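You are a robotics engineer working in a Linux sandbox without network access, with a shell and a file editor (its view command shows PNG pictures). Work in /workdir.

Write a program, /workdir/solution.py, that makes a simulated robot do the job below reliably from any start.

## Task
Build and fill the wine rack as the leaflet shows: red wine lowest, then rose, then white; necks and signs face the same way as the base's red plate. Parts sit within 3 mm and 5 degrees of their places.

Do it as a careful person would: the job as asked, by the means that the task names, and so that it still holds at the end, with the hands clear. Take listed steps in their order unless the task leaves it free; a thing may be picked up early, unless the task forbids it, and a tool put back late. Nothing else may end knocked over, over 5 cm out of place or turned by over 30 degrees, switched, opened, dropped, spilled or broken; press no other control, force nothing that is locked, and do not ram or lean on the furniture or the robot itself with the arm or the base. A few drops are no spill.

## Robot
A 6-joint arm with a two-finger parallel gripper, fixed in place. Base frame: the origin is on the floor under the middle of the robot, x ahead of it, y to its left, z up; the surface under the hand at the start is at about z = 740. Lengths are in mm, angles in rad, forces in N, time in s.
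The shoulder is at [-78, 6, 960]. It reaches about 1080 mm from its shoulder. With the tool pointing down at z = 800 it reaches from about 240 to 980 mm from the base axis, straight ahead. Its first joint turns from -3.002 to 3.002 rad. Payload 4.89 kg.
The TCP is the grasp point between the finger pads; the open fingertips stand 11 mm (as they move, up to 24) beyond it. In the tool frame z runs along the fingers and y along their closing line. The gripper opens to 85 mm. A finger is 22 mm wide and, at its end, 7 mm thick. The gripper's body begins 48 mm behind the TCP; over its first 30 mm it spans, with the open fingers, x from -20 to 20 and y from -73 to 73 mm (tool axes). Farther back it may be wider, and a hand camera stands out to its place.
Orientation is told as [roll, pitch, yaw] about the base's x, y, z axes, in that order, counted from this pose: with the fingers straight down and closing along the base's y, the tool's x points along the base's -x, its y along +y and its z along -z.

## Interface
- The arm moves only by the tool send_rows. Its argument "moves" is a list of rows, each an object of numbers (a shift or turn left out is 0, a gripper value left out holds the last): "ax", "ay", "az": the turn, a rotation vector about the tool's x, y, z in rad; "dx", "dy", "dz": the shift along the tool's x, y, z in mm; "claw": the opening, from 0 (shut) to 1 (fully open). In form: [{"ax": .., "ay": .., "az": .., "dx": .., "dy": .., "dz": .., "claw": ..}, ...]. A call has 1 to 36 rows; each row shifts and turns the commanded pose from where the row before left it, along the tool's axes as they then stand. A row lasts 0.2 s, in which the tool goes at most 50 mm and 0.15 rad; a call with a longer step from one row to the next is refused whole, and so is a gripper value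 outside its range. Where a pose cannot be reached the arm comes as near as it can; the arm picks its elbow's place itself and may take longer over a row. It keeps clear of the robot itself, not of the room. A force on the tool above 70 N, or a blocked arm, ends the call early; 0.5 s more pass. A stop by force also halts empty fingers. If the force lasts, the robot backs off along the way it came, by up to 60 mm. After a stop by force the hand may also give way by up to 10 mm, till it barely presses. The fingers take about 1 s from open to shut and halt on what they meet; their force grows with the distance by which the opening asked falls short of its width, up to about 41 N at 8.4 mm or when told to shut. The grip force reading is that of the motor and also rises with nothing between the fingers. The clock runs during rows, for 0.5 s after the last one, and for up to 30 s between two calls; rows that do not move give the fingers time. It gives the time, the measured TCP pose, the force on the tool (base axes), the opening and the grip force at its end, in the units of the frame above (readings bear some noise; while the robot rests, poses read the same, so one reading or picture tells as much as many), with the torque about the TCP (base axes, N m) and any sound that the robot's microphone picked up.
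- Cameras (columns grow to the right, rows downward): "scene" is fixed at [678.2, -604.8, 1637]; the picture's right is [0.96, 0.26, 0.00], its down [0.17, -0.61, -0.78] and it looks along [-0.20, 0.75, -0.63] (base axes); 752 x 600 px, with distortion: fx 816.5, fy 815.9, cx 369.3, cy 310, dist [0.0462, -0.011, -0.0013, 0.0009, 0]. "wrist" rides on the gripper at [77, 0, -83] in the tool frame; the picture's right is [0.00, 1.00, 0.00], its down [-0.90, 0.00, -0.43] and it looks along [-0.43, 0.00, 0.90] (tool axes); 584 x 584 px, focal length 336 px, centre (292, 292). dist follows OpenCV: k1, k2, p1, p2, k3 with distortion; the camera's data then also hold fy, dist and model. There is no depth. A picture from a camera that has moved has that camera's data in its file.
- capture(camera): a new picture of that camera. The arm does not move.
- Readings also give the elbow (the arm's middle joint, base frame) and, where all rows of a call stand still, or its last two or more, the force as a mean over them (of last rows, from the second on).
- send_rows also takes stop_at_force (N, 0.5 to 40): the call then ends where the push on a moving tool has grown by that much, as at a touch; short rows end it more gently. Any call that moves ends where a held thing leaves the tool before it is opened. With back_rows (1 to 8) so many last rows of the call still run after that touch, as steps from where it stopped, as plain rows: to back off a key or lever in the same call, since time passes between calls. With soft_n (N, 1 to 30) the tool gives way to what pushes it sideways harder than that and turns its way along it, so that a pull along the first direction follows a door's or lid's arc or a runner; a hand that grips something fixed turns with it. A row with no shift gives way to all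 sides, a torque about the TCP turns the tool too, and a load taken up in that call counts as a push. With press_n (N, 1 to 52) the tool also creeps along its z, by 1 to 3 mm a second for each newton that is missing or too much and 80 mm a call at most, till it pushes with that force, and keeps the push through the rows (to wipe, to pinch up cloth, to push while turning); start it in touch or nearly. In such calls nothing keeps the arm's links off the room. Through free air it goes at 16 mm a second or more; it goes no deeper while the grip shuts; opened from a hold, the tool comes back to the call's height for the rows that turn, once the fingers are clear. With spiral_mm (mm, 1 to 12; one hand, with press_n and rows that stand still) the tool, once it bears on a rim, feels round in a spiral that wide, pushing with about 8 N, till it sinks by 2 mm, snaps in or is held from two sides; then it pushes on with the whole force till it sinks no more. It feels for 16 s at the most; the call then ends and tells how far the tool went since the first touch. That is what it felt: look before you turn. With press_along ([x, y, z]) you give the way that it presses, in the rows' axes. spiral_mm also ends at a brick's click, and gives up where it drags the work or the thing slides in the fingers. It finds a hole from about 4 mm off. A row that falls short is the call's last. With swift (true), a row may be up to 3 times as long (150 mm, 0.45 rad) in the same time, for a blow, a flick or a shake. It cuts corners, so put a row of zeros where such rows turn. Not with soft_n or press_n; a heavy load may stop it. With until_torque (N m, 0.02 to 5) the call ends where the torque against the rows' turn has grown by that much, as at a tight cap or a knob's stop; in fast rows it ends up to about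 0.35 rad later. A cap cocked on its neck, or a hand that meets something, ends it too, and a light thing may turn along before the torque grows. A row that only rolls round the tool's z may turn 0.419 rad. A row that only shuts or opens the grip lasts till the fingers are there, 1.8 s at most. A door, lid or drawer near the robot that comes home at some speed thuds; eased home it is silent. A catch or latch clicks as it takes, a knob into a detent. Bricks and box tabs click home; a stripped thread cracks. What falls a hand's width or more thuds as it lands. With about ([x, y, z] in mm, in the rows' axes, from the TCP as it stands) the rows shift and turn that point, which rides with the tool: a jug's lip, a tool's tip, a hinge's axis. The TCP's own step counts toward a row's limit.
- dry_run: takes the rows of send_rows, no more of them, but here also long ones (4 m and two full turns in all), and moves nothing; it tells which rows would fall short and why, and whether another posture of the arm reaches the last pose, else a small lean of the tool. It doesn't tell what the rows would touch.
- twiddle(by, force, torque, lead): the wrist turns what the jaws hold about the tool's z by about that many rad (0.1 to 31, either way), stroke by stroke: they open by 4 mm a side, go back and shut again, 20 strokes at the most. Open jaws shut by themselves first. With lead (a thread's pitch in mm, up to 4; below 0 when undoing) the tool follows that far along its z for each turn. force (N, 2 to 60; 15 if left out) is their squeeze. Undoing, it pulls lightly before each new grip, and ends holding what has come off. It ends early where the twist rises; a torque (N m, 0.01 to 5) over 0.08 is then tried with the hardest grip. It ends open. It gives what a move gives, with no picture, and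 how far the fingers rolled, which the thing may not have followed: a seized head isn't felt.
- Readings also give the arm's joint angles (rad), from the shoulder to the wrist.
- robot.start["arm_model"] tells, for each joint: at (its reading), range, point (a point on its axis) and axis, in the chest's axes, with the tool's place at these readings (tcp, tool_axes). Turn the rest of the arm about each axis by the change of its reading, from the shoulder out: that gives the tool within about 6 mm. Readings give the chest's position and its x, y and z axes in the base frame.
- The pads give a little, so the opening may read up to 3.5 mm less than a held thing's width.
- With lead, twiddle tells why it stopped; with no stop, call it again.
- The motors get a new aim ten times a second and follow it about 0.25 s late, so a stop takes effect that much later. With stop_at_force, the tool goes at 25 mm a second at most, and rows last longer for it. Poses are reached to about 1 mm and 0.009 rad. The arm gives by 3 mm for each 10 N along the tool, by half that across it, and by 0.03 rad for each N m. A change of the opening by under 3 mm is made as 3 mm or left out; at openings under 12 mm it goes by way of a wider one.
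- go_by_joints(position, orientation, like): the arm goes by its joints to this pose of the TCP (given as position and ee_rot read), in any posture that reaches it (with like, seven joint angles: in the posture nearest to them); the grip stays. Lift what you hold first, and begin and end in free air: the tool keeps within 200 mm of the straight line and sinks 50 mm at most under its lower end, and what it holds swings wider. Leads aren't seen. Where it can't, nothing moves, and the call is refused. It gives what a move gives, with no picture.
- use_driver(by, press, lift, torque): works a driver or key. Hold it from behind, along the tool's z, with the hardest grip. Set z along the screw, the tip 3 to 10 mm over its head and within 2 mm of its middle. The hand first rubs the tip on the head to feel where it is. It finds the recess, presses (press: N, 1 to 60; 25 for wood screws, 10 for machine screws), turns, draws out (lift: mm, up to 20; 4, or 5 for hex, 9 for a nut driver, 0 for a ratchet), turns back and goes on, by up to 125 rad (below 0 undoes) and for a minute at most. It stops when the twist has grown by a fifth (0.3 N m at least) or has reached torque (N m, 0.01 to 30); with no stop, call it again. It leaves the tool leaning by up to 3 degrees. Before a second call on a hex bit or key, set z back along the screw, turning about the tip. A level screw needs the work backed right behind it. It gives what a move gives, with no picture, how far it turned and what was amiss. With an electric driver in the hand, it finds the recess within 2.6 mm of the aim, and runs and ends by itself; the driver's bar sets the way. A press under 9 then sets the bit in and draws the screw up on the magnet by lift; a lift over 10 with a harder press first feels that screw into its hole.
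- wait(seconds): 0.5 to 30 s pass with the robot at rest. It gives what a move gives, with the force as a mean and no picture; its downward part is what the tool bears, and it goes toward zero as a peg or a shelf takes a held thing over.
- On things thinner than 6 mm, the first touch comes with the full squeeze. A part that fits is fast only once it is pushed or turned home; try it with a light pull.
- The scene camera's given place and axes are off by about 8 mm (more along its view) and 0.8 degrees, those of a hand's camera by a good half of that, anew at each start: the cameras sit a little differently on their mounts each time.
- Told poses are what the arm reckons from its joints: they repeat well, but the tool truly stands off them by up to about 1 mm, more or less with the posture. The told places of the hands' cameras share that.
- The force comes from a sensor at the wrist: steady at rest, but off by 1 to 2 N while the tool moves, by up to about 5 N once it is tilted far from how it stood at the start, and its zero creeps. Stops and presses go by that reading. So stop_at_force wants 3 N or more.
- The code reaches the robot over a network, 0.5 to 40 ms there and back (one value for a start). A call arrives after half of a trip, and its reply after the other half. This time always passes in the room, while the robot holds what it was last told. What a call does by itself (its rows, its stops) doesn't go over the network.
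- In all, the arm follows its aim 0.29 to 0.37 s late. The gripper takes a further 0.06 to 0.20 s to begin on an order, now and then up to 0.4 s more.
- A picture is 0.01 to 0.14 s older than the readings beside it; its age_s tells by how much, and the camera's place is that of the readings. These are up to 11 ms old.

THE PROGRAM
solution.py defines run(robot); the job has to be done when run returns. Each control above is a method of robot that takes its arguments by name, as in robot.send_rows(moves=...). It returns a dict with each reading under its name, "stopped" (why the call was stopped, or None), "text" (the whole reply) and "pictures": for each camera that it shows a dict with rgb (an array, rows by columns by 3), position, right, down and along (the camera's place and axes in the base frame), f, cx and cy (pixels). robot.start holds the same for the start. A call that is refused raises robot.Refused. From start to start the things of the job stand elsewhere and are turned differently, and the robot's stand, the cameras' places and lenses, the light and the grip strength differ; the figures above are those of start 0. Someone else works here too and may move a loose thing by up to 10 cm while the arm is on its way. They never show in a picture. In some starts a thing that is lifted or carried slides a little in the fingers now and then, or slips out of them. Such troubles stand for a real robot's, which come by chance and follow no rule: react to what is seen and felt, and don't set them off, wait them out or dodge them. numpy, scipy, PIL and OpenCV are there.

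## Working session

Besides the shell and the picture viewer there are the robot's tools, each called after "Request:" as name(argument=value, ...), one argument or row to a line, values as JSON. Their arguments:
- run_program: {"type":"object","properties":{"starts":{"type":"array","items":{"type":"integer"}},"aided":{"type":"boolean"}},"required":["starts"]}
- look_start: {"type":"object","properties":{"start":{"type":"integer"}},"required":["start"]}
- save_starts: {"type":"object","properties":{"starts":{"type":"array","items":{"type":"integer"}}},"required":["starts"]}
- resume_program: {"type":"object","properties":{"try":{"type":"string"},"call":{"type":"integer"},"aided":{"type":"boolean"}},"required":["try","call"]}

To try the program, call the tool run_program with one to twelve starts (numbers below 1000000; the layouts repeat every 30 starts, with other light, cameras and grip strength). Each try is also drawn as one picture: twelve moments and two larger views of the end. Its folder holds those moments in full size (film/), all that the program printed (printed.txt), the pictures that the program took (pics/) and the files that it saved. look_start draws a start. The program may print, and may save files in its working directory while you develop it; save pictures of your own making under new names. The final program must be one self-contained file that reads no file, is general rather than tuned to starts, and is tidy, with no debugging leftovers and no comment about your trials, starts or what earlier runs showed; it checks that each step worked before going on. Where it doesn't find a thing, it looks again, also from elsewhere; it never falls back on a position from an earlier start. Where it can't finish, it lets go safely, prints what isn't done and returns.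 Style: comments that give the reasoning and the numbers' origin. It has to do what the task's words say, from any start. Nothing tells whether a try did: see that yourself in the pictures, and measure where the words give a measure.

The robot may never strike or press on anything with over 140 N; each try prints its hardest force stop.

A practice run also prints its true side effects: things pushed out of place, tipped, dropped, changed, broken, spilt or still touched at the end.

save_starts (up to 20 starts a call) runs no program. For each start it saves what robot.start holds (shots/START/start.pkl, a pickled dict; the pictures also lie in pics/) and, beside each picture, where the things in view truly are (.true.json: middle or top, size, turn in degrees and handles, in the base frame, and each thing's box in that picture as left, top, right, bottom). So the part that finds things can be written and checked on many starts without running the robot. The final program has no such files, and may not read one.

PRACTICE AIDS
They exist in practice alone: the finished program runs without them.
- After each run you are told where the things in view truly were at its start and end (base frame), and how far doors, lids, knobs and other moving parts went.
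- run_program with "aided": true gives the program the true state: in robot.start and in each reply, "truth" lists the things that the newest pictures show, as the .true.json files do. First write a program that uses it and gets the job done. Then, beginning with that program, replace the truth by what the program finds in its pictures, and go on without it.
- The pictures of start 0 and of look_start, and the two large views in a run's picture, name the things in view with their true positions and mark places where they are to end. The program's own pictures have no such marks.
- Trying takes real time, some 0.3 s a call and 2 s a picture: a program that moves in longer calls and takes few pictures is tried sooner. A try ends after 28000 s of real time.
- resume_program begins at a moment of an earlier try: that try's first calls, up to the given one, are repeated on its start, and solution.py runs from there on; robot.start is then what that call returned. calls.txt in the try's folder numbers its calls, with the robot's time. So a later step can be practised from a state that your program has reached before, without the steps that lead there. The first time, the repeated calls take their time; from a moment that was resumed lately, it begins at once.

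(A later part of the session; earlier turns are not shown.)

View /workdir/v/a.png

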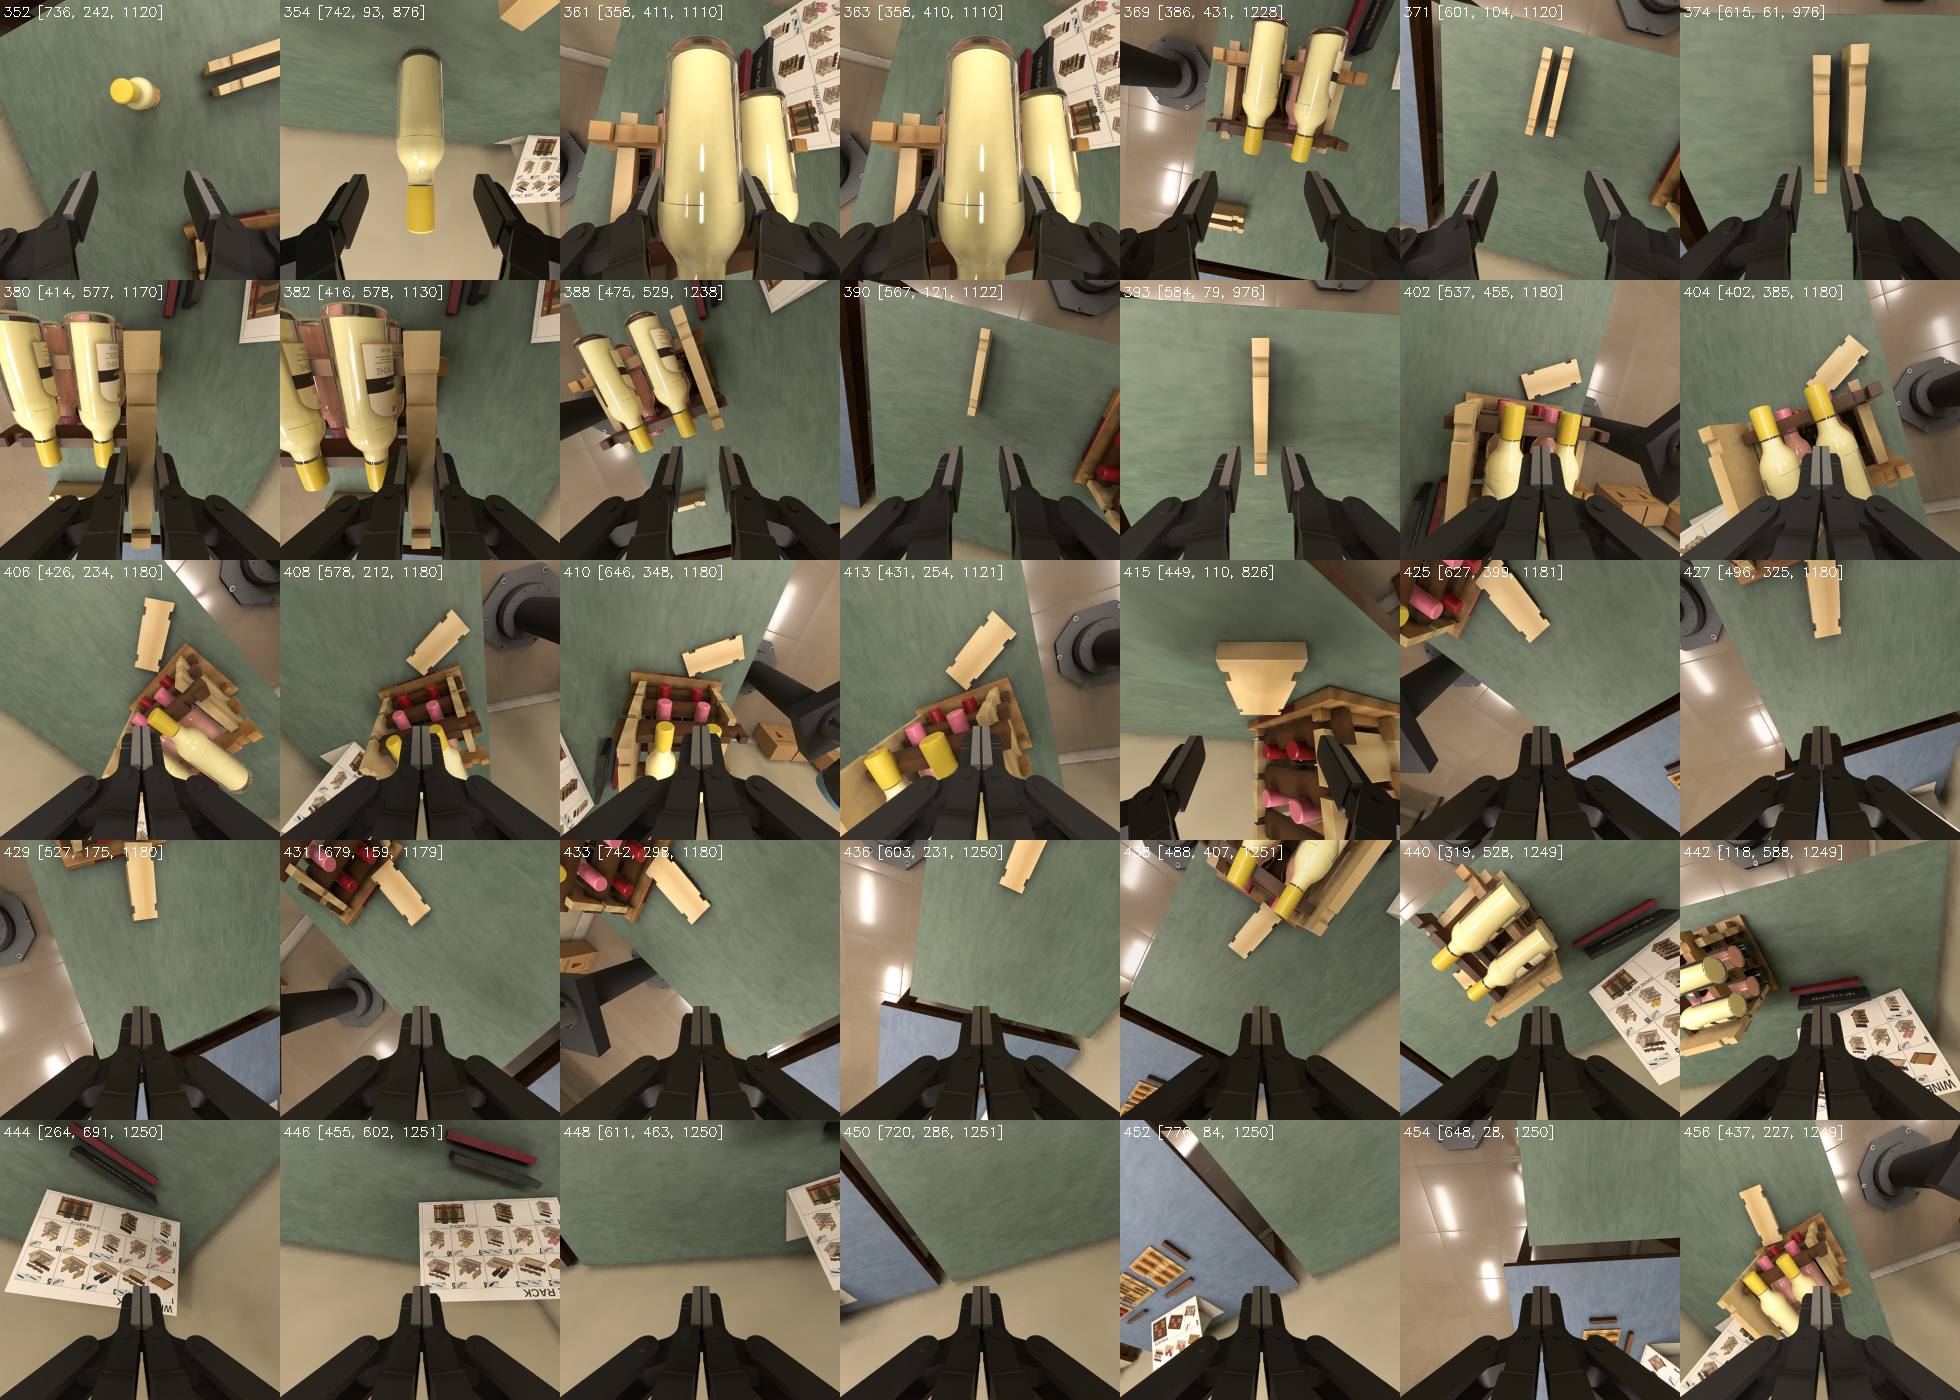

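```bash
cd /workdir && sed -n 1,300p src/85_plan.py
```

```text
# ---------------------------------------------------------------- the leaflet

LEVEL_PITCH, RAIL_Z, BOARD_Z, BOTTLE_Z = 78.0, 24.0, 48.0, 72.0  # from the notches' and cradles' depths
BOTTLE_FOOT_Y = 102.0  # measured in the leaflet's drawing from above


def leaflet_steps(base):
    """The kinds of part in their order, each with its place in the base's axes (front is -y).

    Of two like parts the farther goes first, so that the hand need not reach over the other.
    """
    far = 1.0 if base.pose[:3, 0] @ (base.middle - HUB) > 0 else -1.0
    steps = []
    for level, wine in enumerate(WINES):
        z = level * LEVEL_PITCH
        steps += [("oak rail", level_frame(0, RAIL_Y, z + RAIL_Z, 0)),
                  ("dark rail", level_frame(0, -RAIL_Y, z + RAIL_Z, 0))]
        steps += [(wine, frame((side * CRADLE_X, BOTTLE_FOOT_Y, z + BOTTLE_Z), turn(EX * np.pi / 2)))
                  for side in (far, -far)]
        steps += [("side board", level_frame(side * BOARD_X, 0, z + BOARD_Z, np.pi / 2)) for side in (far, -far)]
    top = len(WINES) * LEVEL_PITCH + RAIL_Z
    return steps + [("black sign", level_frame(0, RAIL_Y, top, 0)), ("red sign", level_frame(0, -RAIL_Y, top, 0))]


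# ---------------------------------------------------------------- grasps

BACK = 85.0  # the empty hand comes in from this far along its fingers
LEAVE = 45.0  # and draws back this far after letting go
HOVER = 34.0  # a part is measured this high over its place; the deepest joint overlaps by 20 mm
# `pose` is the tool's in the part's axes as the hand comes in, `held` once the pads have squared the part.
Grasp = collections.namedtuple("Grasp", "cost pose held opening width")


def pinch(cost, centre, axes, opening, width, roll=0.0):
    """A grasp with the pads' working middle, 12 mm beyond the TCP, at this point."""
    rolled = turn(EX * roll) @ axes
    return Grasp(cost, frame(centre - 12 * rolled[:, 2], rolled), frame(centre - 12 * axes[:, 2], axes), opening, width)


def turned(grasp, by):
    return grasp._replace(pose=by @ grasp.pose, held=by @ grasp.held)


def top_grasps(thing):
    """Across a bar's thickness, from above, with the camera toward -x: it sees about 95 mm along the bar."""
    if "sign" in thing.kind:  # a sign has no notch on top, so its end must show
        places = [(-30, 0), (-48, 1), (-66, 3)]
    elif thing.kind == "side board":
        places = [(0, 0), (-25, 1), (12, 1)]
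    else:  # a rail is full height only between its cradles and beside its notches
        places = [(0, 0), (-70, 4)]
    # A style is the grip's depth, the opening, the roll and a cost; the shallow one fits between close neighbours.
    # Beyond the reach of the upright hand it rolls over the bar, which then tips into the pads.
    styles = [(10, 29, 0, 0), (4, 23, 0, 2.5)] + [
        (7, (THICK + 24 * np.sin(roll)) / np.cos(roll) + 9, side * roll, 4 + 10 * roll)
        for roll in np.radians([12, 22, 32, 40]) for side in (-1, 1)]
    for (x, extra), lean, (deep, opening, roll, odd) in itertools.product(
            places, np.radians([0, 15, -15, 30, -30, 45, -45]), styles):
        if roll == 0 or abs(lean) < 0.3:
            yield pinch(extra + odd + 4 * abs(lean), np.array([x, 0, thing.high[2] - deep]),
                        turn(EY * lean) @ DOWN, opening, THICK, roll)


def under_grasps(thing):
    """For a bar that has landed upside down."""
    return [turned(grasp, upside_down(thing)) for grasp in top_grasps(thing)]


def side_grasps(thing):
    """Across the height of a bar that lies on its side, where both of its edges are straight.

    The fingertips' lowest corner stays 3 mm short of the far face, or more where the bar leans.
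    """
    places = {"side board": (25, 72)}.get(thing.kind, (35, 66, 108) if "sign" in thing.kind else (72, 108))
    height, sideways = thing.high[2], np.array([EX, EZ, -EY]).T
    for x, lean, spin, (reach, spare, odd) in itertools.product(
            (0, *places, *np.negative(places)), np.radians([0, 22, -22, 45, -45]), (0, np.pi),
            ((5, 13, 0), (5, 7, 1.5), (1, 8, 2.5), (-2, 7, 4))):
        axes = turn(EZ * lean) @ sideways @ turn(EZ * spin)
        tip = (reach - 11 * abs(np.sin(lean))) / np.cos(lean)
        centre = np.array([x, 0, height / 2]) + (tip + 12 - fingertip(height)) * axes[:, 2]
        if abs(lean) < 0.5 or reach > 0:
            yield pinch(abs(x) / 30 + odd, centre, axes, height + spare, height)


def body_grasps(_):
    """Across a bottle's body near its centre of weight, at an angle to its axis.

    The steeper the angle, the higher the grasp must be for the palm to pass the shoulder.
    The camera is on the side where the bottle slants away from it.
    """
    for (angle, z, cost), (opening, odd) in itertools.product(
            [(90, 80, 0), (76, 84, 0.2), (62, 88, 0.4), (53, 96, 1.2), (45, 100, 2), (104, 76, 0.5), (118, 72, 1)],
            [(74, 0), (60, 3)]):
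        for spin in [0] * (angle <= 90) + [np.pi] * (angle >= 90):
            axes = turn(-EY * np.radians(angle)) @ DOWN @ turn(EZ * spin)
            yield pinch(cost + odd, z * EZ + 9 * axes[:, 2], axes, opening, 2 * BOTTLE_R)


def cap_grasps(_):
    """Only to move a standing bottle, whose weight then hangs below the pads.

    The arm reaches farthest with the hand about 65 degrees off the vertical, and with the fingertips.
    """
    for angle, short in itertools.product(np.radians([0, 15, 30, 45, 60, 70]), (0, 6)):
        axes = turn(-EY * angle) @ DOWN
        yield pinch(3 * angle + short / 3, 166 * EZ - short * axes[:, 2], axes, 50, 2 * CAP_R)


def cleat_grasps(_):
    """On a cleat of the base, with the fingertips 3 mm over its plate."""
    for y, lean, yaw in itertools.product((0, 25, -25), np.radians([0, 20, -20]), (np.pi / 2, -np.pi / 2)):
        yield pinch(abs(y) / 25 + 4 * abs(lean), np.array([BOARD_X, y, PLATE + 15 + 10 * abs(lean)]),
                    turn(EZ * yaw) @ turn(EY * lean) @ DOWN, 30, THICK)


def end_holds(part, along, way, floor):
    """Holds that slide a part this way over the table; `along` is its length's direction.

    A pinch on its very end could not carry it, but can drag it; the hand may lean along it, for reach or to
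    clear the rack. A push with the shut fingers, which begins 5 mm short of it, needs no room beside it.
    """
    across, corners = np.cross(EZ, along), part.corners()
    half, top, low = (part.high - part.low).max() / 2, corners[:, 2].max(), part.middle[2] - 6
    if part.is_bottle:
        ends = [(half - 14, low, 2 * CAP_R), (16 - half, low, 2 * BOTTLE_R)]
    else:
        ends = [(end * (half - 6), top - 20, np.ptp(corners @ across)) for end in (1, -1)]
    holds = [(2 * abs(lean), out * along, tips, lean, release_opening(width), width)
             for out, tips, width in ends for lean in np.radians([0, 30, -30, 55, -55]) if part.level]
    if abs(way @ along) > 0.9:
        holds += [(2 + abs(aside) / 4, aside * across - (half + 16) * way, tips, 0, 1, 0)
                  for aside in (0, 4, -4) for tips in (low + 2, top - 12)]
    for (cost, offset, tips, lean, opening, width), spin in itertools.product(holds, (0, np.pi)):
        x, y, _ = part.middle + offset
        axes = turn(EZ * (np.arctan2(along[1], along[0]) + spin)) @ turn(EY * lean) @ DOWN
        tool = backed(frame((x, y, max(tips, floor + 4 + 11 * abs(np.sin(lean)))), axes), fingertip(width))
        yield Grasp(cost, inverse(part.pose) @ tool, None, opening, width)


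@functools.lru_cache(maxsize=None)
def grasps(kind, *families):
    """These families' grasps, or those that can set a part in the rack; the best first."""
    thing, found = Thing(kind, np.eye(4)), []
    for family in families or [body_grasps if thing.is_bottle else top_grasps]:
        for grasp in family(thing):
            points, gaps = hand_points(round(grasp.width))
            # Only the pads may touch the part; and nearer than 25 mm to the lens it would fill the picture.
            if (thing.distance(apply(grasp.held, points[gaps > PAD_GAP])).min() > 0
                    and thing.distance(apply(grasp.held, MOUNT[:3, 3])) > 25):
                found += [grasp, turned(grasp, HALF_TURN)] if "sign" in kind else [grasp]
    return sorted(found, key=lambda grasp: grasp.cost)


def alike(thing):
    """The turns about its own z that leave a part as it was."""
    if thing.is_bottle:
        return [frame(axes=turn(EZ * angle)) for angle in np.radians(np.arange(0, 360, 12))]
    return [np.eye(4)] if "sign" in thing.kind else [np.eye(4), HALF_TURN]


# A way to rest on the table: the moves that the rack is then still away, the part's
# own direction that points up, the grasps that bring it there and those that lead on.
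Rest = collections.namedtuple("Rest", "moves up grasps onward")


def rests(kind):
    """A fallen bar can't be set upright in one go, as a finger would be under it. With the hand
    slanted along it, it is stood on its end; there a slanted grasp across its thickness is free."""
    final = grasps(kind)
    handy = [grasp for grasp in final if grasp.cost < 2.5]
    if kind in WINES:
        return [Rest(1, -EX, final, handy), Rest(2, EZ, grasps(kind, cap_grasps), handy + grasps(kind, cap_grasps))]

    def slanted(options):
        return [grasp for grasp in options if abs(grasp.held[0, 2]) > 0.6 and grasp.cost < 4.5]

    side, under = grasps(kind, side_grasps), grasps(kind, under_grasps)
    signs = (1, -1) if "sign" in kind else (1,)
    return ([Rest(1, EZ, final, handy)]
            + [Rest(2, sign * EX, grasps(kind, side_grasps, under_grasps), slanted(final)) for sign in signs]
            + [Rest(3, sign * EY, side, slanted(side)) for sign in signs] + [Rest(3, -EZ, under, slanted(under))])


def lifting_grasps(part):
    """All grasps that can take a part up as it is. A lying bottle would swing round in a grip on its cap."""
    if part.is_bottle:
        return grasps(part.kind, body_grasps, cap_grasps) if part.upright else grasps(part.kind)
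    return grasps(part.kind, top_grasps, side_grasps, under_grasps)


def backed(tool, by):
    """The pose drawn back along the fingers."""
    return shifted(tool, -by * tool[:3, 2])


def release_opening(width):
    """With 5.5 mm a side the fingers are clear of the part, and still of its neighbours in the rack."""
    return width + 11


# ---------------------------------------------------------------- choosing the next move

# A stretch of a move: its cost, the loose things in its way, and the room that it needs.
Leg = collections.namedtuple("Leg", "cost blockers sweep")
NO_LEG = Leg(np.inf, [], None)
# A part's move to a goal pose; `place` is set if that is in the rack.
Move = collections.namedtuple("Move", "cost part grasp goal place legs", defaults=(None,) * 4 + ((),))
NO_MOVE = Move(np.inf)
DETOUR = 9.0  # the cost of an extra move, on the scale on which a 15 degree lean costs 1


def cheapest(moves):
    return min([NO_MOVE, *moves], key=lambda move: move.cost)


class Track:
    """The room that a thing needs as it is slid over the table, with some to spare."""

    def __init__(self, thing, by, spare):
        shares = np.linspace(0, 1, int(norm(by) / 20) + 2)[1:]
        self.points = np.vstack([apply(thing.pose, load_points(thing.kind)) + share * by for share in shares])
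        self.spare = spare

    def to(self, thing):
        return thing.distance(self.points).min() - self.spare


class Planner(Scout):
    """Chooses what to move next, by which grasp, and where to."""

    def __init__(self, robot):
        super().__init__(robot)
        self.shunned = []  # tool poses that were tried and failed
        self.in_reach = {}  # parts that the full rack leaves within reach, with the pose checked

    @property
    def leaflet(self):
        return [t for t in self.things if t.kind == "leaflet"]

    @property
    def fixed(self):
        return self.rack + self.leaflet

    @property
    def loose(self):
        fixed = self.fixed
        return [t for t in self.things if t not in fixed]

    def steps_done(self):
        """For each step of the leaflet, the part that sits at its place, or None."""
        return [next((part for part, taken in self.built.items() if np.allclose(place, taken)), None)
                for _, place in leaflet_steps(self.base)]

    def steps_left(self):
        return [step for step, part in zip(leaflet_steps(self.base), self.steps_done()) if not part]

    def leg(self, tool, back, opening, part, fixed, loose, margin=0.0):
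        """The cost of coming to a tool pose along the fingers and leaving it upward, or the reverse.

        A margin below zero is for checking a move once it is under way: the spare room may then be used up.
        """
        if tool[2, 2] > 0.02 or any(np.all(np.less(gap(tool, other), (6, 0.1))) for other in self.shunned):
            return NO_LEG
        along = straight(tool, -back * tool[:3, 2])
        up = along and straight(tool, HOVER * EZ)
        if not up:
            return NO_LEG
        path = along + up[1:]
        sweep = Sweep(path, opening)
        if sweep.lowest.min() < self.table.z + min(margin, 0):
            return NO_LEG
        room = min(sweep.to_walls(self.table), sweep.to_robot() - 4)  # the way out may take the hand 4 mm nearer
        for thing in fixed:
            room = room if room < margin or thing is part else min(room, sweep.to(thing))
        if room < margin:
            return NO_LEG
        rooms = {thing: sweep.to(thing) for thing in loose if thing is not part}
        blockers = [thing for thing in rooms if rooms[thing] < min(margin, 0)]
        room = min([room] + [r for r in rooms.values() if r >= 0])
        # The hand's shape is known to about 3 mm: room for thrice that, and 4 mm over the table, is free of cost.
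        tight = max(0, 9 - room) / 3 + max(0, self.table.z + 4 - sweep.lowest.min()) / 4
        strained = min(max(map(strain, path)), np.inf if margin >= 0 else DETOUR)
        return Leg(tight + strained + DETOUR * len(blockers), blockers, sweep)

    def best_put(self, part, goal, held, width, fixed, loose, margin=0.0):
        """The best leg to set a part at the goal, and the turn of the part that it takes."""
        best = (NO_LEG, None)
        for spin in alike(part):
            tool = goal @ spin @ held
            uneven = 4 * abs(tool[2, 1])  # a level grip lets go evenly
            if uneven < best[0].cost:
                leg = self.leg(tool, LEAVE, release_opening(width), part, fixed, loose, margin)
                if leg.cost + uneven < best[0].cost:
                    best = (leg._replace(cost=leg.cost + uneven), spin)
        return best

    def best_pick(self, part, grasp, fixed, loose, margin=0.0):
        """The best leg to take a part by a grasp, and that grasp as turned for it."""
        best = (NO_LEG, None)
```

```bash
cd /workdir && sed -n 300,548p src/85_plan.py; cat st.py
```

```text
        best = (NO_LEG, None)
        for spin in alike(part):
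            tool = part.pose @ spin @ grasp.pose
            uneven = 4 * abs(tool[2, 1]) * part.is_bottle
            if uneven < best[0].cost:
                leg = self.leg(tool, BACK, grasp.opening, part, fixed, loose, margin)
                if leg.cost + uneven < best[0].cost:
                    best = (leg._replace(cost=leg.cost + uneven), turned(grasp, spin))
        return best

    def best_move(self, parts, goal, options, picks=None):
        """The cheapest move of one of the parts to the goal; `picks` keeps results for further goals."""
        best, fixed, loose, picks = NO_MOVE, self.fixed, self.loose, {} if picks is None else picks
        points = apply(goal, load_points(parts[0].kind))
        there = [t for t in loose if t.distance(points).min() < 3]
        hindering = {part: over(part, loose) + [t for t in there if t is not part]
                     for part in parts if not over(part, fixed)}
        for (k, grasp), part in itertools.product(enumerate(options), hindering):
            # What the rack would shut off is used up first.
            bias = grasp.cost + (2.0 if part in self.in_reach else 0.0) + DETOUR * len(hindering[part])
            if bias >= best.cost:
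                continue
            if (k, part) not in picks:
                picks[k, part] = self.best_pick(part, grasp, fixed, loose)
            pick, chosen = picks[k, part]
            if bias + pick.cost < best.cost:
                put, _ = self.best_put(part, goal, grasp.held, grasp.width, fixed, loose)
                if bias + pick.cost + put.cost < best.cost:
                    legs = pick._replace(blockers=hindering[part] + pick.blockers), put
                    best = Move(bias + pick.cost + put.cost, part, chosen, goal, None, legs)
        return best

    def can_take(self, part, options, obstacles, margin):
        """Whether a part can be taken by one of these grasps with so much room to spare."""
        spins = alike(part)[::2 if part.is_bottle and part.upright else 1]
        return not over(part, obstacles) and any(
            self.leg(part.pose @ spin @ grasp.pose, BACK, grasp.opening, part, obstacles, [], margin).cost < 4
            for grasp in options for spin in spins)

    def fixed_after(self, steps):
        """What will stand fast once these steps are done."""
        return self.fixed + [Thing(kind, self.base.pose @ place) for kind, place in steps]

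    def free_spots(self, part, up):
        """Poses on the table for a part with this side up, the roomiest and handiest first."""
        low, cell = self.table.hull.min(0), 10.0
        grid = np.dstack(np.meshgrid(*map(np.arange, low, self.table.hull.max(0), (cell, cell)), indexing="ij"))
        points = np.dstack([grid, np.full(grid.shape[:2], self.table.z + 15)])
        inside = np.array([self.table.inside(p) for p in grid.reshape(-1, 2)]).reshape(grid.shape[:2])
        # Keep well off the edge, over which a thing could roll or topple, and off the growing rack.
        clear = np.min([inside - (10 if up[2] else 60)] + [t.distance(points) - (45 if t is self.base else 0)
                                                           for t in self.things if t is not part], 0)
        yaws = [0.0] if part.is_bottle and up[2] else np.radians(np.arange(0, 360, 30))
        centres = grid[::3, ::3].reshape(-1, 2)
        reach = norm(centres - HUB[:2])
        scored = []
        for yaw in yaws:
            pose = level_frame(0, 0, self.table.z, yaw) @ part.resting(up)
            cells = np.round((centres[:, None] + apply(pose, load_points(part.kind))[:, :2] - low) / cell).astype(int)
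            room = clear[tuple(np.clip(cells, 0, np.array(clear.shape) - 1).transpose(2, 0, 1))].min(1)
            # An open finger needs 24 mm; the arm is freest to lean the hand about 620 mm from its first axis.
            score = np.minimum(room, 90) - 0.15 * np.abs(reach - 620)
            score[(room < 24) | (reach < 380) | (reach > 900)] = -np.inf
            for _ in range(12 if len(yaws) > 1 else 40):
                k = score.argmax()
                if score[k] > -np.inf:
                    scored.append((score[k], shifted(pose, [*centres[k], 0])))
                    score[norm(centres - centres[k]) < 65] = -np.inf
        return [pose for _, pose in sorted(scored, key=lambda item: -item[0])]

    def move_aside(self, part, rest, good):
        """A move of the part to a rest on a free spot of which `good` approves."""
        best, picks, tried = NO_MOVE, {}, 0
        if part.is_bottle and rest.up[2] and not part.upright:  # it would swing round in a grip on its cap
            return NO_MOVE
        for count, spot in enumerate(self.free_spots(part, rest.up)):
            move = self.best_move([part], spot, rest.grasps, picks)
            if all(pick.cost == np.inf for pick, _ in picks.values()):
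                break
            if move.cost < best.cost - 1 and good(Thing(part.kind, spot)):
                best = move
            tried += best.cost < np.inf
            if tried > 12 or (tried > 5 and not best.legs[1].blockers) or count > 80:  # later spots are poorer
                break
        return best

    def stow(self, part, steps, sweeps=()):
        """A move of the part to where it is out of these sweeps' way and stays within reach.

        It stands upright there if it can; a bar is not left on its end.
        """
        full = self.fixed_after(steps)
        ways = rests(part.kind)[::-1] if part.is_bottle else [rest for rest in rests(part.kind) if not rest.up[0]]
        for rest in ways:
            move = self.move_aside(part, rest, lambda thing: all(sweep.to(thing) > 10 for sweep in sweeps)
                                   and self.can_take(thing, rest.onward, full, 10))
            if move.cost < np.inf:
                return move
        return NO_MOVE

    def detour(self, parts, goal, best):
        """A move on the table after which a part allows a grasp that its place needs, if that beats `best`."""
        fixed, loose, kind = self.fixed, self.loose, parts[0].kind
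        finals = [(grasp.cost + self.best_put(parts[0], goal, grasp.held, grasp.width, fixed, [])[0].cost, grasp)
                  for grasp in grasps(kind)]
        least = min(cost for cost, _ in finals)
        handy = [grasp for cost, grasp in finals if cost < least + 3]
        for rest, part in itertools.product(rests(kind), parts):
            others = fixed + [t for t in loose if t is not part]
            onward = handy if rest.moves == 1 else grasps(kind) if part.is_bottle else rest.onward
            if least + rest.moves * DETOUR < best.cost:
                move = self.move_aside(part, rest, lambda thing: self.can_take(thing, onward, others, 3))
                best = cheapest([best, move._replace(cost=move.cost + least + rest.moves * DETOUR)])
        return best

    def base_move(self, steps):
        """The shortest drag of the base that brings all its places within reach, if they are not."""
        base, loose, leaflet = self.base, self.loose, self.leaflet
        upper = [(Thing(kind, np.eye(4)), place) for kind, place in steps[-8:] if kind not in WINES]

        def serves(pose):
            return all(any(grasp.cost + self.best_put(part, pose @ place, grasp.held, THICK, leaflet, [])[0].cost < 5
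                           for grasp in grasps(part.kind) if grasp.cost < 4) for part, place in upper[::-1])

        best = NO_MOVE
        for angle in [] if serves(base.pose) else bearing(base.middle) + np.radians([0, 20, -20, 40, -40, 60, -60]):
            way = -np.array([np.cos(angle), np.sin(angle), 0])
            far = next((d for d in range(25, 351, 25) if serves(shifted(base.pose, d * way))), None)
            if far is None or min(map(self.table.inside, base.corners() + far * way)) < 20:
                continue
            track, goal = Track(base, far * way, 10), shifted(base.pose, far * way)
            if any(track.to(t) < 0 for t in leaflet):
                continue
            slide = Leg(far / 50, [t for t in loose if track.to(t) < 0], track)
            for grasp in grasps("base", cleat_grasps):
                bias = slide.cost + DETOUR * len(slide.blockers) + grasp.cost
                if bias < best.cost:
                    pick, chosen = self.best_pick(base, grasp, leaflet, loose)
                    put = self.leg(goal @ chosen.held, LEAVE, grasp.opening, base, leaflet, loose) if chosen else NO_LEG
                    legs = pick, put, slide
                    best = cheapest([best, Move(bias + pick.cost + put.cost, base, chosen, goal, None, legs)])
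        return best

    def shoves(self, part):
        """Slides that free a part for a grasp, from a neighbour or from afar; in each direction the shortest."""
        length, others = part.pose[:3, 2 if part.is_bottle else 0], [t for t in self.things if t is not part]
        options = [grasp for grasp in lifting_grasps(part) if grasp.cost < 7]
        if abs(length[2]) > 0.3 or part.moves > 5 or self.can_take(part, options, others, 0):
            return
        firm = [t for t in others if t in self.fixed or t.is_bottle]  # loose bars may be nudged
        along = unit(length * [1, 1, 0])

        def frees(by):
            there, track = Thing(part.kind, shifted(part.pose, by)), Track(part, by, -2)
            return (min(map(self.table.inside, there.corners())) > 20 and all(track.to(t) > 0 for t in firm)
                    and self.can_take(there, options, others, 5))

        for angle in np.radians(np.arange(0, 360, 45)):
            way = turn(EZ * angle) @ along
            holds = [(hold, self.leg(part.pose @ hold.pose, BACK, hold.opening, None, self.things, []).cost)
                     for hold in end_holds(part, along, way, self.table.z)]
            holds = [(hold, cost) for hold, cost in holds if cost < np.inf]
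            far = next((far for far in (45, 80, 115, 155) if holds and frees(far * way)), None)
            for hold, cost in holds if far else []:
                path = straight(part.pose @ hold.pose, far * way)
                sweeps = [Sweep(path, hold.opening), Track(part, far * way, -2)] if path else []
                nudged = [t for t in others if any(sweep.to(t) < 0 for sweep in sweeps)]
                if path and not any(t in firm for t in nudged):
                    yield Move(hold.cost + cost + far / 50 + 4 * len(nudged), part, hold, shifted(part.pose, far * way))

    def endangered(self, steps):
        """The later parts that the next step would put out of reach."""
        for part in self.loose:
            if part in self.in_reach and gap(self.in_reach[part], part.pose)[0] < 5:
                continue
            self.in_reach.pop(part, None)
            options = lifting_grasps(part)
            last = max([k for k, step in enumerate(steps) if step[0] == part.kind], default=0)
            if self.can_take(part, options, self.fixed_after(steps[:last]), 5):
                self.in_reach[part] = part.pose
            elif (part.kind != steps[0][0] and not self.can_take(part, options, self.fixed_after(steps[:1]), 5)
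                  and self.can_take(part, options, self.fixed, 0)):
                yield part

    def step_move(self, kind, place):
        """The move that does a step, or the first of several that lead there."""
        goal, parts = self.base.pose @ place, [t for t in self.loose if t.kind == kind]
        # A part that is on the rack already goes first, as it is in the others' way.
        parts = [t for t in parts if over(self.base, [t]) or t.middle[2] > self.table.z + 125] or parts
        faced = [t for t in parts if t.faced]
        move = self.best_move(faced, goal, grasps(kind))._replace(place=place) if faced else NO_MOVE
        return self.detour(parts, goal, move) if move.cost > DETOUR + 2 else move

    def next_move(self, steps):
        """The next move toward the first of these steps, which may be one that only clears the way."""
        move = NO_MOVE if self.built else self.base_move(steps)
        for part in list(self.endangered(steps)):
            move = move if move.cost < np.inf or part.moves > 3 else self.stow(part, steps)
        move = move if move.cost < np.inf else self.step_move(*steps[0])
        sweeps = []
        for _ in range(4):
            blockers = [thing for leg in move.legs for thing in leg.blockers]
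            if not blockers:
                return move
            sweeps += [leg.sweep for leg in move.legs]
            move = self.stow(blockers[0], steps, sweeps)
        return NO_MOVE

    def slides(self, move):
        """Whether the thing stays on the table all the way."""
        return move.part is self.base or move.grasp.held is None

    def passable(self, move):
        """Whether the arm has ways to the part, with it to the goal, and away; shuns the end at which it has none."""
        part, grasp = move.part, move.grasp
        pick = part.pose @ grasp.pose
        if not self.space.route(self.arm.pose, backed(pick, BACK), grasp.opening):
            self.shunned.append(pick)
            return False
        if self.slides(move):
            return True
        _, spin = self.best_put(part, move.goal, grasp.held, grasp.width, self.fixed, self.loose)
        put = move.goal @ spin @ grasp.held
        space, load = Space(self.table, [t for t in self.things if t is not part]), (part, inverse(grasp.held))
        after = Space(self.table, space.things + [Thing(part.kind, move.goal)])
        if (space.route(shifted(pick, HOVER * EZ), shifted(put, HOVER * EZ), grasp.width, load)
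                and after.exits(backed(put, LEAVE), release_opening(grasp.width), None, 0.0)):
            return True
        self.shunned.append(put if space.exits(shifted(pick, HOVER * EZ), grasp.width, load, 0.0) else pick)
        return False

    def choose(self, steps):
        """The next move for which the arm has a way. Only if there is none may the hand pass the table's edge."""
        wanted = [t for t in self.loose if t.kind == steps[0][0]]
        for leeway in (0.0, 30.0, 70.0):
            self.table.leeway = leeway
            for _ in range(12):
                if wanted:
                    move = self.next_move(steps)
                else:  # it may be hidden under another
                    move = cheapest(self.stow(t, steps) for t in self.loose if not t.level)
                for parts in (wanted, self.loose) if wanted else ():
                    move = move if move.cost < np.inf else cheapest(shove for t in parts for shove in self.shoves(t))
                if move.cost == np.inf:
                    break
                if self.passable(move):
                    return move
        return NO_MOVE

from fake import *
import t10
def planner_at(d,n=None):
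    R=records(d); n=n or max(R); st=R[n]['state']
    s=pickle.load(open('shots/0/start.pkl','rb')); b=Builder(Fake(s)); b.table.outline(st['hull']); b.table.tone=st['tone']
    for (k,P,bl,f),l in zip(st['things'],st['level']):
        t=Thing(k,P); t.faced=f; t.level=l; b.things.append(t)
        if bl is not None: b.built[t]=bl
    b.arm.reading=next(R[k]['reading'] for k in range(n,0,-1) if R[k]['name']!='capture')
    return b
if __name__=='__main__':
    b=planner_at(sys.argv[1],int(sys.argv[2]) if len(sys.argv)>2 else None)
    t0=time.time(); m=b.choose(b.steps_left()); print(time.time()-t0,m.cost,m.part and m.part.kind,m.grasp,m.goal)
    if m.cost<np.inf: print(m.part.pose)
    print(t10.sim(b))
```

```bash
cd /workdir && md5sum solution.py sol_final_c.py && wc -l solution.py && ls src && cat fin.py && cat chk.py && ls runs | tail -15
```

```text
ec6ec906486f6a892f9847ddbc4ec96e  solution.py
ec6ec906486f6a892f9847ddbc4ec96e  sol_final_c.py
2560 solution.py
00_head.py
10_kin.py
20_parts.py
30_view.py
40_fit.py
50_find.py
55_hunt.py
60_arm.py
70_space.py
80_look.py
85_plan.py
90_job.py
import sys,glob,cv2,numpy as np
ims=[]
for d in sorted(glob.glob(sys.argv[1])):
    f=sorted(glob.glob(d+'/film/*.png'))[-1]; im=cv2.imread(f)
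    p=sorted(glob.glob(d+'/pics/*wrist*.png'))
    w=cv2.imread(p[-1])
    hsv=im[:,:752]
    a=cv2.resize(im[60:480,130:630],(440,370)); b=cv2.resize(w[0:440,50:534],(407,370))
    x=np.hstack([a,b]); x=np.clip(x*1.25,0,255).astype('u1'); cv2.putText(x,d.split('start')[1],(5,25),0,.8,(255,255,255),2); ims.append(x)
ims+=[ims[0]*0]*(-len(ims)%2)
cv2.imwrite('v/a.png',np.vstack([np.hstack(ims[i:i+2]) for i in range(0,len(ims),2)]))
import numpy as np
D={314:"364 500 -38|d 332 457 864,o 400 543 860,w 402 483 812,w 338 531 812,s 293 557 899,s 438 443 899,d 331 456 942,o 399 544 782,w 339 531 890,w 402 482 890,s 438 443 821,s 437 442 977,d 331 457 786,o 399 543 938,w 402 481 968",
315:"417 458 51|d 460 423 786,o 374 493 782,w 435 495 812,w 385 433 812,s 360 387 899,s 359 387 821,d 460 423 942,o 374 493 860,w 385 432 890,w 435 495 890,s 475 529 899,s 475 529 821,d 460 423 864,o 375 492 938,w 436 494 968",
316:"345 586 -135|d 306 626 786,o 383 548 938,w 323 553 812,w 379 609 812,s 410 651 899,s 279 522 821,d 306 626 942,o 384 548 860,w 322 553 890,w 379 609 890,s 410 651 977,s 280 522 977,d 307 625 864,o 384 548 782,w 379 609 968",
317:"369 478 40|d 404 436 864,o 334 520 782,w 395 510 812,w 333 459 812,s 440 537 899,s 298 419 821,d 404 436 942,o 334 521 938,w 395 510 890,w 334 459 890,s 298 419 899,s 298 420 977,d 404 436 786,o 334 521 860,w 395 510 968",
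318:"529 496 -30|d 503 448 786,o 557 543 938,w 499 522 812,w 569 483 812,s 450 541 899,s 450 541 977,d 502 448 864,o 557 543 860,w 568 482 890,w 498 522 890,s 610 450 977,s 610 450 821,d 503 447 942,o 557 543 782,w 499 522 968",
319:"417 446 -45|d 380 408 942,o 456 485 782,w 395 480 812,w 451 423 812,s 353 511 899,s 483 382 899,d 379 408 864,o 457 486 860,w 396 481 890,w 452 424 890,s 483 381 821,s 353 511 977,d 379 407 786,o 457 486 938,w 452 424 968",
320:"446 403 -178|d 444 458 786,o 448 349 782,w 486 396 812,w 406 394 812,s 355 401 899,s 539 405 977,d 445 459 864,o 449 349 860,w 407 394 890,w 487 396 890,s 356 401 977,s 539 406 899,d 446 459 942,o 449 349 938,w 488 396 968",
321:"506 343 -121|d 459 372 942,o 553 315 860,w 534 373 812,w 492 305 812,s 459 264 977,s 554 422 899,d 460 371 864,o 553 315 782,w 493 305 890,w 535 373 890,s 554 422 977,s 459 264 899,d 459 371 786,o 554 315 938,w 493 305 968",
322:"431 425 -39|d 396 382 864,o 466 467 860,w 467 406 812,w 405 456 812,s 360 483 899,s 502 367 899,d 397 383 942,o 466 468 938,w 467 406 890,w 406 457 890,s 502 367 821,s 360 484 977,d 396 383 786,o 466 468 782,w 406 457 968",
323:"473 515 28|d 500 467 864,o 448 563 782,w 434 504 812,w 505 542 812,s 555 559 821,s 555 558 899,d 500 467 942,o 448 564 860,w 505 542 890,w 434 504 890,s 393 471 899,s 555 558 977,d 500 467 786,o 448 564 938,w 505 541 968",
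324:"628 521 48|d 669 484 864,o 587 558 938,w 595 498 812,w 649 557 812,s 690 589 821,s 566 453 821,d 669 484 786,o 587 558 782,w 595 497 890,w 649 556 890,s 690 589 899,s 566 453 977,d 669 484 942,o 588 558 860,w 595 497 968",
325:"437 315 -35|d 405 270 786,o 468 360 782,w 409 344 812,w 474 298 812,s 513 262 977,s 362 368 977,d 406 270 942,o 469 360 938,w 409 345 890,w 475 300 890,s 362 368 899,s 513 263 899,d 406 270 864,o 469 361 860,w 408 343 968"}
P={'d':[(0,-55,786)],'o':[(0,55,782)],'w':[(40,8,812),(-40,8,812)],'s':[(92,0,821),(-92,0,821)]}
for s,t in D.items():
    b,r=t.split('|'); x,y,a=map(float,b.split()); c,n=np.cos(np.radians(a)),np.sin(np.radians(a)); e=[]
    for it in r.split(','):
        k,*v=it.split(); v=np.array(v,float); l=np.array([c*(v[0]-x)+n*(v[1]-y),-n*(v[0]-x)+c*(v[1]-y),v[2]])
        e.append((min(np.linalg.norm(l-np.add(p,(0,0,78*j))) for p in P[k] for j in range(3)),it))
    print(s,round(max(e)[0],1),max(e)[1])
035_start18
035_start319
035_start333
036_start338
036_start339
036_start340
036_start341
036_start342
036_start343
036_start344
036_start345
036_start346
036_start347
036_start348
036_start349
```

```bash
cd /workdir; cat st.py; cat fake.py; cat ed.py; cat dev.py; cat mk.sh fin.sh
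```

```text
from fake import *
import t10
def planner_at(d,n=None):
    R=records(d); n=n or max(R); st=R[n]['state']
    s=pickle.load(open('shots/0/start.pkl','rb')); b=Builder(Fake(s)); b.table.outline(st['hull']); b.table.tone=st['tone']
    for (k,P,bl,f),l in zip(st['things'],st['level']):
        t=Thing(k,P); t.faced=f; t.level=l; b.things.append(t)
        if bl is not None: b.built[t]=bl
    b.arm.reading=next(R[k]['reading'] for k in range(n,0,-1) if R[k]['name']!='capture')
    return b
if __name__=='__main__':
    b=planner_at(sys.argv[1],int(sys.argv[2]) if len(sys.argv)>2 else None)
    t0=time.time(); m=b.choose(b.steps_left()); print(time.time()-t0,m.cost,m.part and m.part.kind,m.grasp,m.goal)
    if m.cost<np.inf: print(m.part.pose)
    print(t10.sim(b))
from dev import *
class Fake:
    """kinematic stand-in with blank pictures"""
    def __init__(s,st): s.start=st; s.P=frame(st['position'],Rotation.from_euler('xyz',st['ee_rot']).as_matrix()@DOWN); s.t=0; s.w=85.
    def send_rows(s,moves,**k):
        assert 1<=len(moves)<=36
        for m in moves:
            d=np.array([m[k] for k in('dx','dy','dz')]);a=np.array([m[k] for k in('ax','ay','az')])
            assert norm(d)<=50 and norm(a)<=.15,(d,a)
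            s.P=s.P@frame(d,turn(a)); s.w=m.get('claw',s.w/85)*85
        s.t+=.2*len(moves)+.5
        return dict(position=s.P[:3,3],ee_rot=Rotation.from_matrix(s.P[:3,:3]@DOWN).as_euler('xyz'),gripper_width=s.w,stopped=None,clock=s.t,contact_force=[0,0,0])
if __name__=='__main__':
  for s in (0,4,12,29):
    st=pickle.load(open(f'shots/{s}/start.pkl','rb')); f=Fake(st); sc=Scout(f)
    lens,views=survey_views(f'runs/009_start{s+30}')
    print(sc.table.hull is not None)
    for v in views: sc.table.learn(v)
    sc.look=lambda:(print(f.P[:3,3].round(),end=' '),views[0])[1]
    t0=time.time(); n=len(sc.survey()); print('\n',n,f.t,time.time()-t0)
def sub(f,a,b,n=1):
    f='/workdir/src/'+[x for x in __import__('os').listdir('/workdir/src') if x.startswith(f)][0]
    s=open(f).read(); assert s.count(a)>=1,(f,a); assert n==0 or s.count(a)==n,(f,a,s.count(a)); open(f,'w').write(s.replace(a,b))
def cut(f,a,b,new):
    f='/workdir/src/'+[x for x in __import__('os').listdir('/workdir/src') if x.startswith(f)][0]
    s=open(f).read(); i=s.index(a); j=s.index(b,i) if b else len(s); open(f,'w').write(s[:i]+new+s[j:])
import pickle,glob,time,sys
exec(''.join(open(f).read() for f in sorted(glob.glob('/workdir/src/*.py'))))
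np.set_printoptions(precision=3,suppress=True,linewidth=200,legacy="1.25")
from tr import truth
NAMES={'rack base':'base','dark neck rail':'dark rail','oak bottle rail':'oak rail','pale side board':'side board','red wine quarter bottle':'red wine','rose wine quarter bottle':'rose wine','white wine quarter bottle':'white wine','price sign':'red sign'}
def true_things(s):
    return [Thing(NAMES[t['name']],level_frame(*t['centre'][:2],740,np.radians(t['yaw']))) for t in truth(s%30)]
def survey_views(d):
    lens=Lens(); return lens,[View(c,r['gripper_width'],lens) for c,r in pickle.load(open(d+'/shots.pkl','rb'))]
def draw(v,things,scale=2,others=None,mask=True,gain=1.3):
    im=cv2.resize(np.clip(v.rgb[:,:,::-1]*gain,0,255).astype('u1'),None,fx=scale,fy=scale,interpolation=cv2.INTER_CUBIC)
    for t in things:
        P,D=t.outline(v.eye,3/v.f)
        if not len(P): continue
        ok=v.sees(P,[o for o in (others or things) if o is not t],0)&~t.hides(v.eye,P+unit(v.eye-P)*1.5,-.3)
        for p in (v.pixels(P[ok])+.5)*scale-.5: cv2.circle(im,(int(p[0]*16),int(p[1]*16)),10,(255,255,0),-1,cv2.LINE_AA,4)
    if mask:
        cs,_=cv2.findContours(cv2.resize(v.free,None,fx=scale,fy=scale,interpolation=cv2.INTER_NEAREST),cv2.RETR_LIST,cv2.CHAIN_APPROX_NONE); cv2.drawContours(im,cs,-1,(0,0,255),1)
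    return im
def grid(ims,n,name='v/a.png'):
    ims=ims+[ims[0]*0]*(-len(ims)%n)
    cv2.imwrite(name,np.vstack([np.hstack(ims[i:i+n]) for i in range(0,len(ims),n)]))
def records(d):
    f=open(d+'/rec.pkl','rb'); out={}
    while True:
        try: r=pickle.load(f)
        except EOFError: return out
        out[r['n']]=r
def restore(r):
    """things, load thing, view for a capture record"""
    st=r['state']; lens=Lens(); lens.offset,lens.doubt=st['lens']
    p=dict(r['picture']); p['rgb']=cv2.imdecode(p['rgb'],1); v=View(p,r['opening'],lens)
    things=[Thing(k,P) for k,P,b,f in st['things']]
    held=st['load'] and Thing(st['load'][0],v.tool@st['load'][1])
    return things,held,v
def show(d,ns,n=3,scale=1,**k):
    R=records(d); ims=[]
    for i in ns:
        things,held,v=restore(R[i]); im=draw(v,things+([held] if held else []),scale,**k); cv2.putText(im,str(i),(5,25),0,.8,(255,255,255),2); ims.append(im)
    grid(ims,n)
def survey_of(d,first=True):
    """views of the first survey, table"""
    R=records(d); caps=[n for n in R if R[n]['name']=='capture']; lens=Lens(); vs=[]
    for n in caps:
        if R[n]['state']['things']: st=R[n]['state']; break
        p=dict(R[n]['picture']); p['rgb']=cv2.imdecode(p['rgb'],1); vs.append(View(p,R[n]['opening'],lens))
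    lens.offset,lens.doubt=st['lens']; T=Table(740.,np.array([300.,300.]))
    for v in vs: v.mask_hand(); T.learn(v)
    return T,vs,[Thing(k,P) for k,P,b,f in st['things']]
cd /workdir; cat src/*.py wrap.py $1 > solution.py; python -m pyflakes solution.py 2>/dev/null; python -c "import ast;ast.parse(open('solution.py').read())"
cd /workdir; cat src/*.py | grep -v '#DEV' | python -c "
import sys,re
s=sys.stdin.read()
s=re.sub(r'\n{4,}','\n\n\n',s).rstrip()+'\n'
open('solution.py','w').write(s); compile(s,'solution.py','exec')"
```

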